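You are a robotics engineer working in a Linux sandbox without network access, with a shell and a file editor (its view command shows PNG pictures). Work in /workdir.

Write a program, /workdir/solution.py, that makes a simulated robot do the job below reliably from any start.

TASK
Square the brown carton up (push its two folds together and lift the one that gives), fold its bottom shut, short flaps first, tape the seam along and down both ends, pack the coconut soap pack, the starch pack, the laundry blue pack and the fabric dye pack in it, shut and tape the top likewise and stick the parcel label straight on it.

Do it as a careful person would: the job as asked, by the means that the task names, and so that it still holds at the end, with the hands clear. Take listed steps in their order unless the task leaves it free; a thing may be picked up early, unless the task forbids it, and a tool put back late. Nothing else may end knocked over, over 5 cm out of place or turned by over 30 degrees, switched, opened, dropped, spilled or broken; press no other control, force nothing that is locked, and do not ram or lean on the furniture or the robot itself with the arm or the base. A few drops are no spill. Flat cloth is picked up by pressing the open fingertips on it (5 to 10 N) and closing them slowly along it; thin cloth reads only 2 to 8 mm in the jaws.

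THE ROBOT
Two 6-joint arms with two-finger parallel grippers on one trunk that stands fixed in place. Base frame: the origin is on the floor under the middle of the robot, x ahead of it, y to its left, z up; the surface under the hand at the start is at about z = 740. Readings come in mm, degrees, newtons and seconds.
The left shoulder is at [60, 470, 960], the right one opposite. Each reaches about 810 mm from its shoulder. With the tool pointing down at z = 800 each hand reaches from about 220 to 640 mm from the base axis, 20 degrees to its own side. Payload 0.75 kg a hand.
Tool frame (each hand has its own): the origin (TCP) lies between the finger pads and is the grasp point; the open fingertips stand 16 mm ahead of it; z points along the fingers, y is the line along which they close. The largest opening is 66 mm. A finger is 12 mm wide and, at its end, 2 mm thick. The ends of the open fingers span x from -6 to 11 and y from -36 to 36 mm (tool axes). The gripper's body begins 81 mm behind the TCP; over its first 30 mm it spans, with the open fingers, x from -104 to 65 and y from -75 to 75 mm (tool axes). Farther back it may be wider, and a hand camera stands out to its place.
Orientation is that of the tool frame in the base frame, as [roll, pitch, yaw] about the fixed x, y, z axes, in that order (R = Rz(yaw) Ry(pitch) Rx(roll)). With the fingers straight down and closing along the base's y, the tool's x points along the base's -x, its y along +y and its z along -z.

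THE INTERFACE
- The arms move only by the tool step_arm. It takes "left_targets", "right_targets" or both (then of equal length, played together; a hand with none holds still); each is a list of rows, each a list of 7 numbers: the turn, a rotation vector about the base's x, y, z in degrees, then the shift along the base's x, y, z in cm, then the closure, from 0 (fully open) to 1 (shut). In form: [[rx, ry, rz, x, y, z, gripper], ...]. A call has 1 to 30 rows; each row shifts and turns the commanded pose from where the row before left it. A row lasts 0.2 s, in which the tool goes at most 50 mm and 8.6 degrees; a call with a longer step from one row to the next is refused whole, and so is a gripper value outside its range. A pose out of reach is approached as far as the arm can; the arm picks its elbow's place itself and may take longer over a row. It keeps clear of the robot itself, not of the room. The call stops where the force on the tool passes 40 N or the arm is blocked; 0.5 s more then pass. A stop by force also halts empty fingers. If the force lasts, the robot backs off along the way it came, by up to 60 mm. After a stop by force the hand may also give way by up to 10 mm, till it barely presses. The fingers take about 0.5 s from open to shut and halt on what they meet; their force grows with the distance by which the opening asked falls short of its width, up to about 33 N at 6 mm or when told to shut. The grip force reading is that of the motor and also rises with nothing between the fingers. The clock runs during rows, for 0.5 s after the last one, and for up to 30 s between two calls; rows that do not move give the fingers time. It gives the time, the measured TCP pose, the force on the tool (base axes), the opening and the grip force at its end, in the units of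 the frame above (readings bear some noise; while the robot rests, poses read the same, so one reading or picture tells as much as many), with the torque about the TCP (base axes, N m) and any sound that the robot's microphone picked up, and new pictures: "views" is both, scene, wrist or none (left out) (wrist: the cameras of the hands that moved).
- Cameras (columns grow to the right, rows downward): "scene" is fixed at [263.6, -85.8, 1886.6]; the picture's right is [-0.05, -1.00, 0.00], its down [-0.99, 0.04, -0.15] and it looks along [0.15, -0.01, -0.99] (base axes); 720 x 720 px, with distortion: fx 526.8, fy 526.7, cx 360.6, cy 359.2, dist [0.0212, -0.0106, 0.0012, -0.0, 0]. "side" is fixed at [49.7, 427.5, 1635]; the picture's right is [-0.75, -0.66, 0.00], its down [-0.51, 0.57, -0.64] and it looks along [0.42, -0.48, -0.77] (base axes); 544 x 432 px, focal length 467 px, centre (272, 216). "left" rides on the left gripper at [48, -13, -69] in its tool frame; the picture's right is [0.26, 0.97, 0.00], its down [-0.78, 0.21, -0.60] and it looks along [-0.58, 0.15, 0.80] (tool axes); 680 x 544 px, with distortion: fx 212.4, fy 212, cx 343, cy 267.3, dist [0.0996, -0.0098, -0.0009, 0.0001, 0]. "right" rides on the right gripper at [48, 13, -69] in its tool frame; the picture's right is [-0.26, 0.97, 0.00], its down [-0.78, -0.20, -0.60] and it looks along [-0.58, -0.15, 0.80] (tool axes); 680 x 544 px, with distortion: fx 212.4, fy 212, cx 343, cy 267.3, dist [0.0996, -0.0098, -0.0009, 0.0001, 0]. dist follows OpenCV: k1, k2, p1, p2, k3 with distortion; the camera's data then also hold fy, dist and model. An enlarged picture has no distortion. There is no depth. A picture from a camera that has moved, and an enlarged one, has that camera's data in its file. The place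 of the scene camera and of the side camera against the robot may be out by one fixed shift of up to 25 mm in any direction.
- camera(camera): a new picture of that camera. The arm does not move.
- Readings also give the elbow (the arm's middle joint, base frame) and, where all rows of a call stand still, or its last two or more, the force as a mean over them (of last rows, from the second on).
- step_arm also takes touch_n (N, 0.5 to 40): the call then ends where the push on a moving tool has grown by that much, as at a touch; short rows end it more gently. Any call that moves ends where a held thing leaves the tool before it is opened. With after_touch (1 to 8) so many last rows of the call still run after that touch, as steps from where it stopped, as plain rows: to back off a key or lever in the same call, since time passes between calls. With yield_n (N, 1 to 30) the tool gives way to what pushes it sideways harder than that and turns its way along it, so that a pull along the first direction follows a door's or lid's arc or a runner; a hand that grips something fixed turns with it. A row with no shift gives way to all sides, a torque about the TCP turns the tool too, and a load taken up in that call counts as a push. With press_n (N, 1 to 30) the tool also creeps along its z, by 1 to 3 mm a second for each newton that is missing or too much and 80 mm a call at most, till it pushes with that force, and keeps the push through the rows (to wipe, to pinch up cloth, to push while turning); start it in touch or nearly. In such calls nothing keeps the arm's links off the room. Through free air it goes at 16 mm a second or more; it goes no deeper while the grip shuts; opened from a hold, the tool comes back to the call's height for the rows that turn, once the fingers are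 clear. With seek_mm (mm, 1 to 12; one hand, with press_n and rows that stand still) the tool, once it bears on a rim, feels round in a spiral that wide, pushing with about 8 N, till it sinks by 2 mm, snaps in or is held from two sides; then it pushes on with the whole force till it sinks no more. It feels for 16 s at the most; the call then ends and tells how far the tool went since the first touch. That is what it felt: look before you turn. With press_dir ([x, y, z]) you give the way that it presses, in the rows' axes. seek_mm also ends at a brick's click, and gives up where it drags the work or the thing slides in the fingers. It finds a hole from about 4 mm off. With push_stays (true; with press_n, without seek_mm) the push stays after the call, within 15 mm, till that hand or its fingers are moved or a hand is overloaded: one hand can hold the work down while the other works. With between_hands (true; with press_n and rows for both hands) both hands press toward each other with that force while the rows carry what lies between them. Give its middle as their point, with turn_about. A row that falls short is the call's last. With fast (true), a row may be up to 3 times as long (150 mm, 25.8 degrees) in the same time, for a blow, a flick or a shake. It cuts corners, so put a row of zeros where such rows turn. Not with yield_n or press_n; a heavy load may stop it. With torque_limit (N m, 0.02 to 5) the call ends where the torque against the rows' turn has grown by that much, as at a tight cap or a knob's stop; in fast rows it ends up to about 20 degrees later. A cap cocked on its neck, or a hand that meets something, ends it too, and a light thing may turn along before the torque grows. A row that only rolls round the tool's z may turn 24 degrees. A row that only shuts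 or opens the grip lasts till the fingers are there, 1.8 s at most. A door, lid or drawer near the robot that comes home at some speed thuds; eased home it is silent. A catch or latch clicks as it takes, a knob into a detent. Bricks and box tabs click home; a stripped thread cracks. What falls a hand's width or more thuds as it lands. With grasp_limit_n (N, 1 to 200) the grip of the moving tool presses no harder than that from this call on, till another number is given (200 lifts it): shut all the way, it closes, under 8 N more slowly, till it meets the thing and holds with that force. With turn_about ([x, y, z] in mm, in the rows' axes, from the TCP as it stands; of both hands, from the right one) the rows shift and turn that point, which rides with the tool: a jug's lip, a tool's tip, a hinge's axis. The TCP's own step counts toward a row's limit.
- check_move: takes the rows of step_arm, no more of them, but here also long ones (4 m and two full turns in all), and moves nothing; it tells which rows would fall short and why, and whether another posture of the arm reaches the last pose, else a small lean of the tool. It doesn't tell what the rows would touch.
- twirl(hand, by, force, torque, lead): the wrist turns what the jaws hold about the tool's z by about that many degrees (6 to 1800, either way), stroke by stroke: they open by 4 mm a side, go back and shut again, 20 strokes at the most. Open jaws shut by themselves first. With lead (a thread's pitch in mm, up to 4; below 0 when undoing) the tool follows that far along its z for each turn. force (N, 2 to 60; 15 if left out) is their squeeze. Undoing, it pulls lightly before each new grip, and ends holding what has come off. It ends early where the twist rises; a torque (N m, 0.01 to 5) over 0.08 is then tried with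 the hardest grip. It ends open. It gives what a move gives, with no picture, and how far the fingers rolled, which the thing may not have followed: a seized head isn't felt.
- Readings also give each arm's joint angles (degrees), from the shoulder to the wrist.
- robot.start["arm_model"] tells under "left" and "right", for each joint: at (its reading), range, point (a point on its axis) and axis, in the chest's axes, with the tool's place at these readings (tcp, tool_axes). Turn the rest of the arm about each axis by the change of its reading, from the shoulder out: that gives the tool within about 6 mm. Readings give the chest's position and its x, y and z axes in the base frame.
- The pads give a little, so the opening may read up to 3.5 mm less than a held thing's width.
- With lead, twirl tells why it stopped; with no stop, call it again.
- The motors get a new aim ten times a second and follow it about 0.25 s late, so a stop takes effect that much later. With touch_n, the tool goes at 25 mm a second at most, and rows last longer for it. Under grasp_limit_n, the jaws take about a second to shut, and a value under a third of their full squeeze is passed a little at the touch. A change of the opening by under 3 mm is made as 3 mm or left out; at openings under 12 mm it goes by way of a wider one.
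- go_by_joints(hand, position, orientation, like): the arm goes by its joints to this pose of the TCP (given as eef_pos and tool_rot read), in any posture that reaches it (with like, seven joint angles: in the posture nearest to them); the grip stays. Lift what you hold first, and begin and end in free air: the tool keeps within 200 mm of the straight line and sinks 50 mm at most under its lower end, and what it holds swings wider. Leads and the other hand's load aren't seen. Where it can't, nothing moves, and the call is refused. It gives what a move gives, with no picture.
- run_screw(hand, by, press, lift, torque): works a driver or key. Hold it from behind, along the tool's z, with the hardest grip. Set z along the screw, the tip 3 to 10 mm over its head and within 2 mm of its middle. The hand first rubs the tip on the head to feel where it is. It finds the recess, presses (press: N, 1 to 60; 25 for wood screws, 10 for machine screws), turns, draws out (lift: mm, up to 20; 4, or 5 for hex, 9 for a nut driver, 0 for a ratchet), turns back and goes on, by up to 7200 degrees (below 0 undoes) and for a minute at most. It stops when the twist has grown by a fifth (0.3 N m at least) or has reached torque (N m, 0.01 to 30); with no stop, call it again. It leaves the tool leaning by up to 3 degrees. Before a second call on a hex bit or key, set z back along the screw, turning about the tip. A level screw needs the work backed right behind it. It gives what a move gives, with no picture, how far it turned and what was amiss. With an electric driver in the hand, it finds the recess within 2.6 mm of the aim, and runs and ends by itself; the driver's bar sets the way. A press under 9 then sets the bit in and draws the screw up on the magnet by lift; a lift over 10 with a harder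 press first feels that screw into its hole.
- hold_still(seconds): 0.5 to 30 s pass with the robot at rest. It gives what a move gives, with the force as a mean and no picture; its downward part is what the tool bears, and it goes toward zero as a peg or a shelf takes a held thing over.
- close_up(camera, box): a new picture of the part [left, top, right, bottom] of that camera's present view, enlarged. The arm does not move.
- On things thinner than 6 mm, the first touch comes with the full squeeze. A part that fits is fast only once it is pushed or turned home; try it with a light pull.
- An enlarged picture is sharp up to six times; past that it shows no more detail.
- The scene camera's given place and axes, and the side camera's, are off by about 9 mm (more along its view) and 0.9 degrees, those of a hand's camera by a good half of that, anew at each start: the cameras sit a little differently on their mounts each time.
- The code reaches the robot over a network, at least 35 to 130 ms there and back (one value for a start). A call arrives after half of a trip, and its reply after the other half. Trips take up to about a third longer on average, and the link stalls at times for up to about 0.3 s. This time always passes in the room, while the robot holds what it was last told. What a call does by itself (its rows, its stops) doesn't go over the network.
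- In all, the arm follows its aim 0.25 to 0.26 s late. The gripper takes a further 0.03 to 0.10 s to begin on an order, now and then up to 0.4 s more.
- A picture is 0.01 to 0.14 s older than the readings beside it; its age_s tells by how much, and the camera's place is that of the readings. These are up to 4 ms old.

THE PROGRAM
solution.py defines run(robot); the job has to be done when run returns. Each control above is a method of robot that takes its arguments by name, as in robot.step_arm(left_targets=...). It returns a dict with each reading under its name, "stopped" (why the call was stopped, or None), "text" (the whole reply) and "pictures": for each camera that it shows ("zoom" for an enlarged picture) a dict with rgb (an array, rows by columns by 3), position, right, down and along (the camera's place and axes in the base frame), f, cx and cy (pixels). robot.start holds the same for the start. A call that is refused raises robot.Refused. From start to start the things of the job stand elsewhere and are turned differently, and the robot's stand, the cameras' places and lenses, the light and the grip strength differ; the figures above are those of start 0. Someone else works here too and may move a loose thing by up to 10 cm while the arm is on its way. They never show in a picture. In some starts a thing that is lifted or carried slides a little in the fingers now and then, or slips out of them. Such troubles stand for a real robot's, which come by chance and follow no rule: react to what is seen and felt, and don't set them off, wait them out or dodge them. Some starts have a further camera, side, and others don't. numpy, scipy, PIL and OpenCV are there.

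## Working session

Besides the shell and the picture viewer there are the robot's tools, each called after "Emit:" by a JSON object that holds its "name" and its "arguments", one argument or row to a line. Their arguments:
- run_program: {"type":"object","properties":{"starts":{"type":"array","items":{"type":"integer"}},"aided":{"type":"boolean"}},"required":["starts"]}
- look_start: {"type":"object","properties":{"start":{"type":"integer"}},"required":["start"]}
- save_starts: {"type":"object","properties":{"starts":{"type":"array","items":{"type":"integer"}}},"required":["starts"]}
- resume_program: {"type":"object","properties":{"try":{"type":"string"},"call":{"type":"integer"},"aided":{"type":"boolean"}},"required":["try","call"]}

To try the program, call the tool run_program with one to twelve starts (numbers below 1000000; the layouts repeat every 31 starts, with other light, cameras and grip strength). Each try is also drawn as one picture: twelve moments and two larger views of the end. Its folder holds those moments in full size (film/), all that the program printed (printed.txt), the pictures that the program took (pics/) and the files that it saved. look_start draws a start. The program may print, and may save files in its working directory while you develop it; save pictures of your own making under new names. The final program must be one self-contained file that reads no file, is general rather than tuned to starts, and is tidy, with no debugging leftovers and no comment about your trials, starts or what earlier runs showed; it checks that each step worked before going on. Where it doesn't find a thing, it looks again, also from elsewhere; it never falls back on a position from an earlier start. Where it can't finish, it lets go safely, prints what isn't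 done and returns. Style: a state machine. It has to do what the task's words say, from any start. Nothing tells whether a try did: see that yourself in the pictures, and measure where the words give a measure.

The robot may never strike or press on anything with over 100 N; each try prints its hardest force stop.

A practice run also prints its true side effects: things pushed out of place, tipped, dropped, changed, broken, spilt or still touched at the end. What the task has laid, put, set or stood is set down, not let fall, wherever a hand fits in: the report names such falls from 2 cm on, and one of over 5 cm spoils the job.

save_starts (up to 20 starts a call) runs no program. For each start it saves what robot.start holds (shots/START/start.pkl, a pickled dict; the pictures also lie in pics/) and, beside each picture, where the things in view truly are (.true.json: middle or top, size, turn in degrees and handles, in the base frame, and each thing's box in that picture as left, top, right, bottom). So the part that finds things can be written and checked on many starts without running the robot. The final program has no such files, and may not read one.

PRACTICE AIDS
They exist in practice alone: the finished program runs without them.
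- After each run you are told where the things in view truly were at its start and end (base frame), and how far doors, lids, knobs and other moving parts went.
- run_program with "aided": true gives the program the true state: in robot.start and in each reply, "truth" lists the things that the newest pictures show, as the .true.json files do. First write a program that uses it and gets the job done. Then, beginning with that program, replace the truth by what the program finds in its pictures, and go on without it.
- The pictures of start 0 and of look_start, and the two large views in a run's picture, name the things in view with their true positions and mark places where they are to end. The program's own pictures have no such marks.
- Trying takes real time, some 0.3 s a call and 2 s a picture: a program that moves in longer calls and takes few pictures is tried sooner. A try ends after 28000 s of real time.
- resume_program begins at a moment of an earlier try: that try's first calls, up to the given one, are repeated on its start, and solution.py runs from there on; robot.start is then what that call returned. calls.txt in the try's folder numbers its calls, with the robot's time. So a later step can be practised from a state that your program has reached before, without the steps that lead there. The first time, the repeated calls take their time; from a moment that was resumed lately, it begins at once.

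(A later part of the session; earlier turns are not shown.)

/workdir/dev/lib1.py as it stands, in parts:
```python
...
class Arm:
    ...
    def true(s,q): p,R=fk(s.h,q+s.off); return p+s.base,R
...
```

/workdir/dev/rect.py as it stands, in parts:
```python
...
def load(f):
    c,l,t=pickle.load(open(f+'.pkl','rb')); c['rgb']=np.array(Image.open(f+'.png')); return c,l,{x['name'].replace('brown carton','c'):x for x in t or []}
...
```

View /workdir/v/a.png

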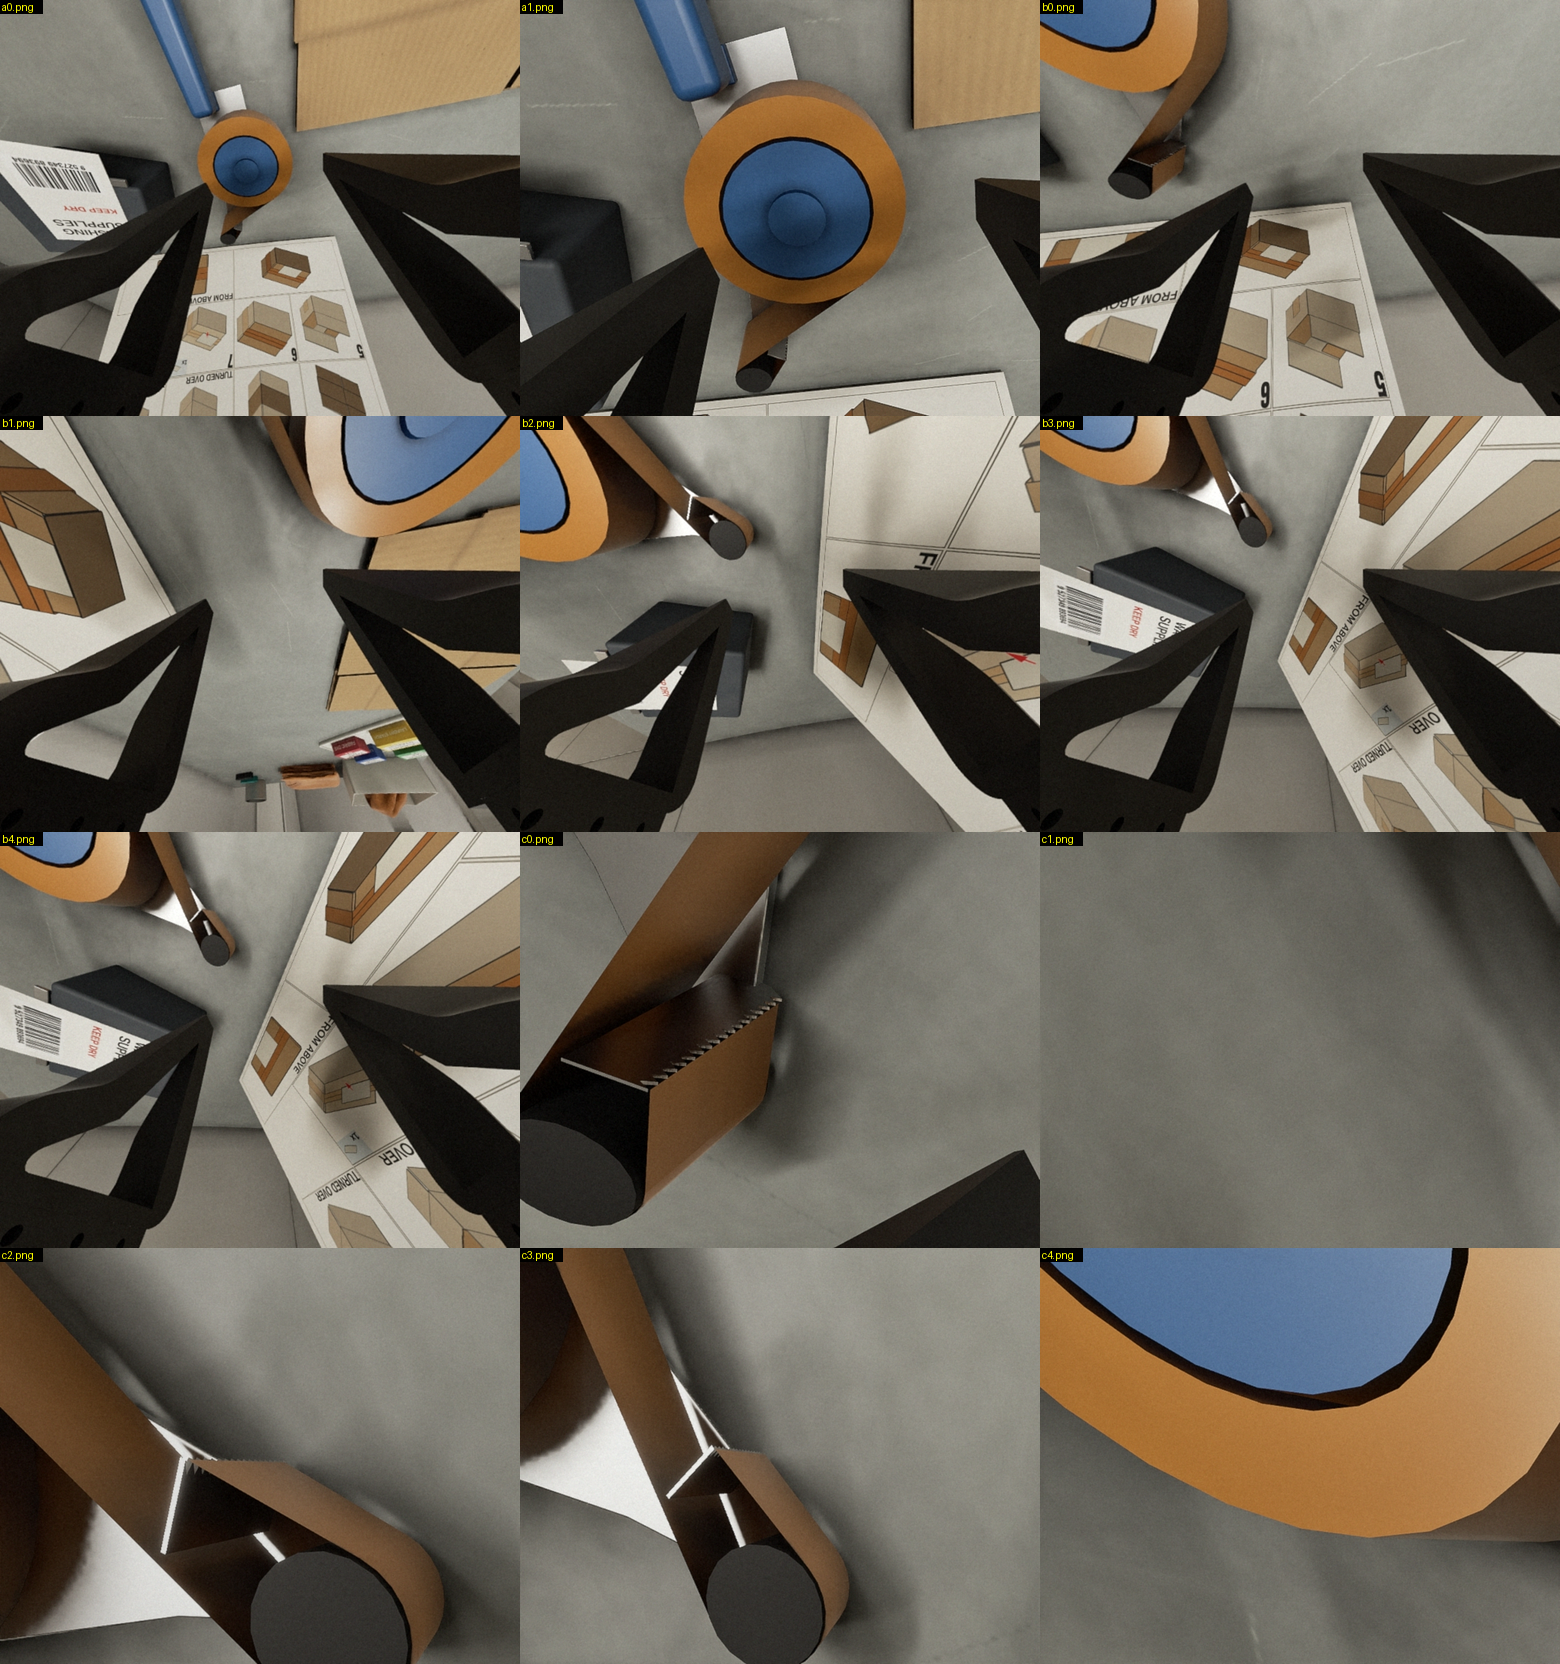

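```bash
cd /workdir && python3 - <<'E'
import json,glob,pickle
for s in (0,4,15):
    seen={}
    for f in glob.glob(f'shots/{s}/pics/*.true.json'):
        for t in json.load(open(f))['things']: seen[t['name']]=t
    for n in ('brown carton','tape gun','parcel label','goods tray'):
        print(s,{k:v for k,v in seen.get(n,{}).items() if k!='box'})
    print([n for n in seen if 'carton' not in n])
    d=pickle.load(open(f'shots/{s}/start.pkl','rb'))
    print({k:(v['position'],v['f']) for k,v in d['pictures'].items()})
print(d.keys()); print(d['text'][:1500])
E
```

```text
0 {'name': 'brown carton', 'centre': [407.0, -59.0, 742.0], 'size': [220.0, 101.0, 4.0], 'yaw': -99.0, 'tilt': 0, 'foot_top_z': [740.0, 743.0]}
0 {}
0 {'name': 'parcel label', 'centre': [483.0, -575.0, 815.0], 'size': [76.0, 114.0, 0.0], 'yaw': -115.0, 'tilt': 0, 'foot_top_z': [814.0, 816.0]}
0 {'name': 'goods tray', 'centre': [425.0, 241.0, 745.0], 'size': [190.0, 265.0, 10.0], 'yaw': -53.0, 'tilt': 0, 'foot_top_z': [740.0, 750.0]}
['coconut soap pack', 'starch pack', 'laundry blue pack', 'fabric dye pack', 'parcel label', 'goods tray']
{'scene': (array([ 263.6,  -85.8, 1886.6]), 526.8), 'right': (array([ 277.7, -130.3, 1115.6]), 212.4), 'left': (array([ 321.4,  183.1, 1074.9]), 212.4), 'side': (array([  49.7,  427.5, 1635. ]), 466.8)}
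4 {'name': 'brown carton', 'centre': [446.0, 40.0, 742.0], 'size': [220.0, 101.0, 4.0], 'yaw': -90.0, 'tilt': 0, 'foot_top_z': [740.0, 743.0]}
4 {}
4 {'name': 'parcel label', 'centre': [420.0, -472.0, 815.0], 'size': [76.0, 114.0, 0.0], 'yaw': -90.0, 'tilt': 0, 'foot_top_z': [814.0, 816.0]}
4 {'name': 'goods tray', 'centre': [572.0, 336.0, 745.0], 'size': [190.0, 265.0, 10.0], 'yaw': -35.0, 'tilt': 0, 'foot_top_z': [740.0, 750.0]}
['coconut soap pack', 'starch pack', 'laundry blue pack', 'fabric dye pack', 'parcel label', 'goods tray']
{'scene': (array([ -89. ,  113.3, 2143.4]), 793.1), 'right': (array([ 300.8,  -54.6, 1041.3]), 212.4), 'left': (array([ 369.9,  225.9, 1049.7]), 212.4), 'side': (array([ 636.4,  792.7, 1376.1]), 468.6)}
15 {'name': 'brown carton', 'centre': [446.0, -10.0, 742.0], 'size': [220.0, 101.0, 4.0], 'yaw': -90.0, 'tilt': 0, 'foot_top_z': [740.0, 743.0]}
15 {}
15 {'name': 'parcel label', 'centre': [420.0, -522.0, 815.0], 'size': [76.0, 114.0, 0.0], 'yaw': -90.0, 'tilt': 0, 'foot_top_z': [814.0, 816.0]}
15 {'name': 'goods tray', 'centre': [455.0, 274.0, 745.0], 'size': [190.0, 265.0, 10.0], 'yaw': -124.0, 'tilt': 0, 'foot_top_z': [740.0, 750.0]}
['coconut soap pack', 'starch pack', 'laundry blue pack', 'fabric dye pack', 'parcel label', 'goods tray']
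{'scene': (array([  97.6,    6.9, 1864.2]), 676.2), 'right': (array([ 290.8,  -94.2, 1074.2]), 212.4), 'left': (array([ 353.8,  237. , 1111.2]), 212.4), 'side': (array([ 777.6, -690.4, 1628.6]), 353.1)}
dict_keys(['stopped', 'text', 't', 'left_eef_pos', 'left_tool_rot', 'left_contact_force', 'left_wrist_torque', 'left_grip_width', 'left_gripper_force', 'left_joint angles', 'left_elbow', 'right_eef_pos', 'right_tool_rot', 'right_contact_force', 'right_wrist_torque', 'right_grip_width', 'right_gripper_force', 'right_joint angles', 'right_elbow', 'chest position', 'chest axes', 'pictures', 'arm_model'])
t: 0.0
left_eef_pos: [401.5, 250.8, 1042.0]
left_tool_rot: [179.7, -0.6, -180.0]
left_contact_force: [-0.2, 0.3, 0.4]
left_wrist_torque: [-0.03, -0.04, -0.01]
left_grip_width: 66.0
left_gripper_force: 0.0
left_joint angles: [32.6, 9.5, 0.0, 81.3, 0.1, 89.9, 32.6]
left_elbow: [151.0, 412.0, 1246.2]
right_eef_pos: [337.7, -106.4, 1004.5]
right_tool_rot: [-179.5, -0.4, 180.0]
right_contact_force: [1.6, 0.8, 0.8]
right_wrist_torque: [-0.03, 0.04, 0.0]
right_grip_width: 66.0
right_gripper_force: 0.1
right_joint angles: [52.6, 20.3, 0.0, 72.8, 0.1, 87.6, 52.5]
right_elbow: [156.8, -343.1, 1221.0]
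chest position: [0.2, 0.1, 960.0]
chest axes: [[1.0, 0.0004, 0.0], [-0.0004, 1.0, 0.0], [0.0, 0.0, 1.0]]
```

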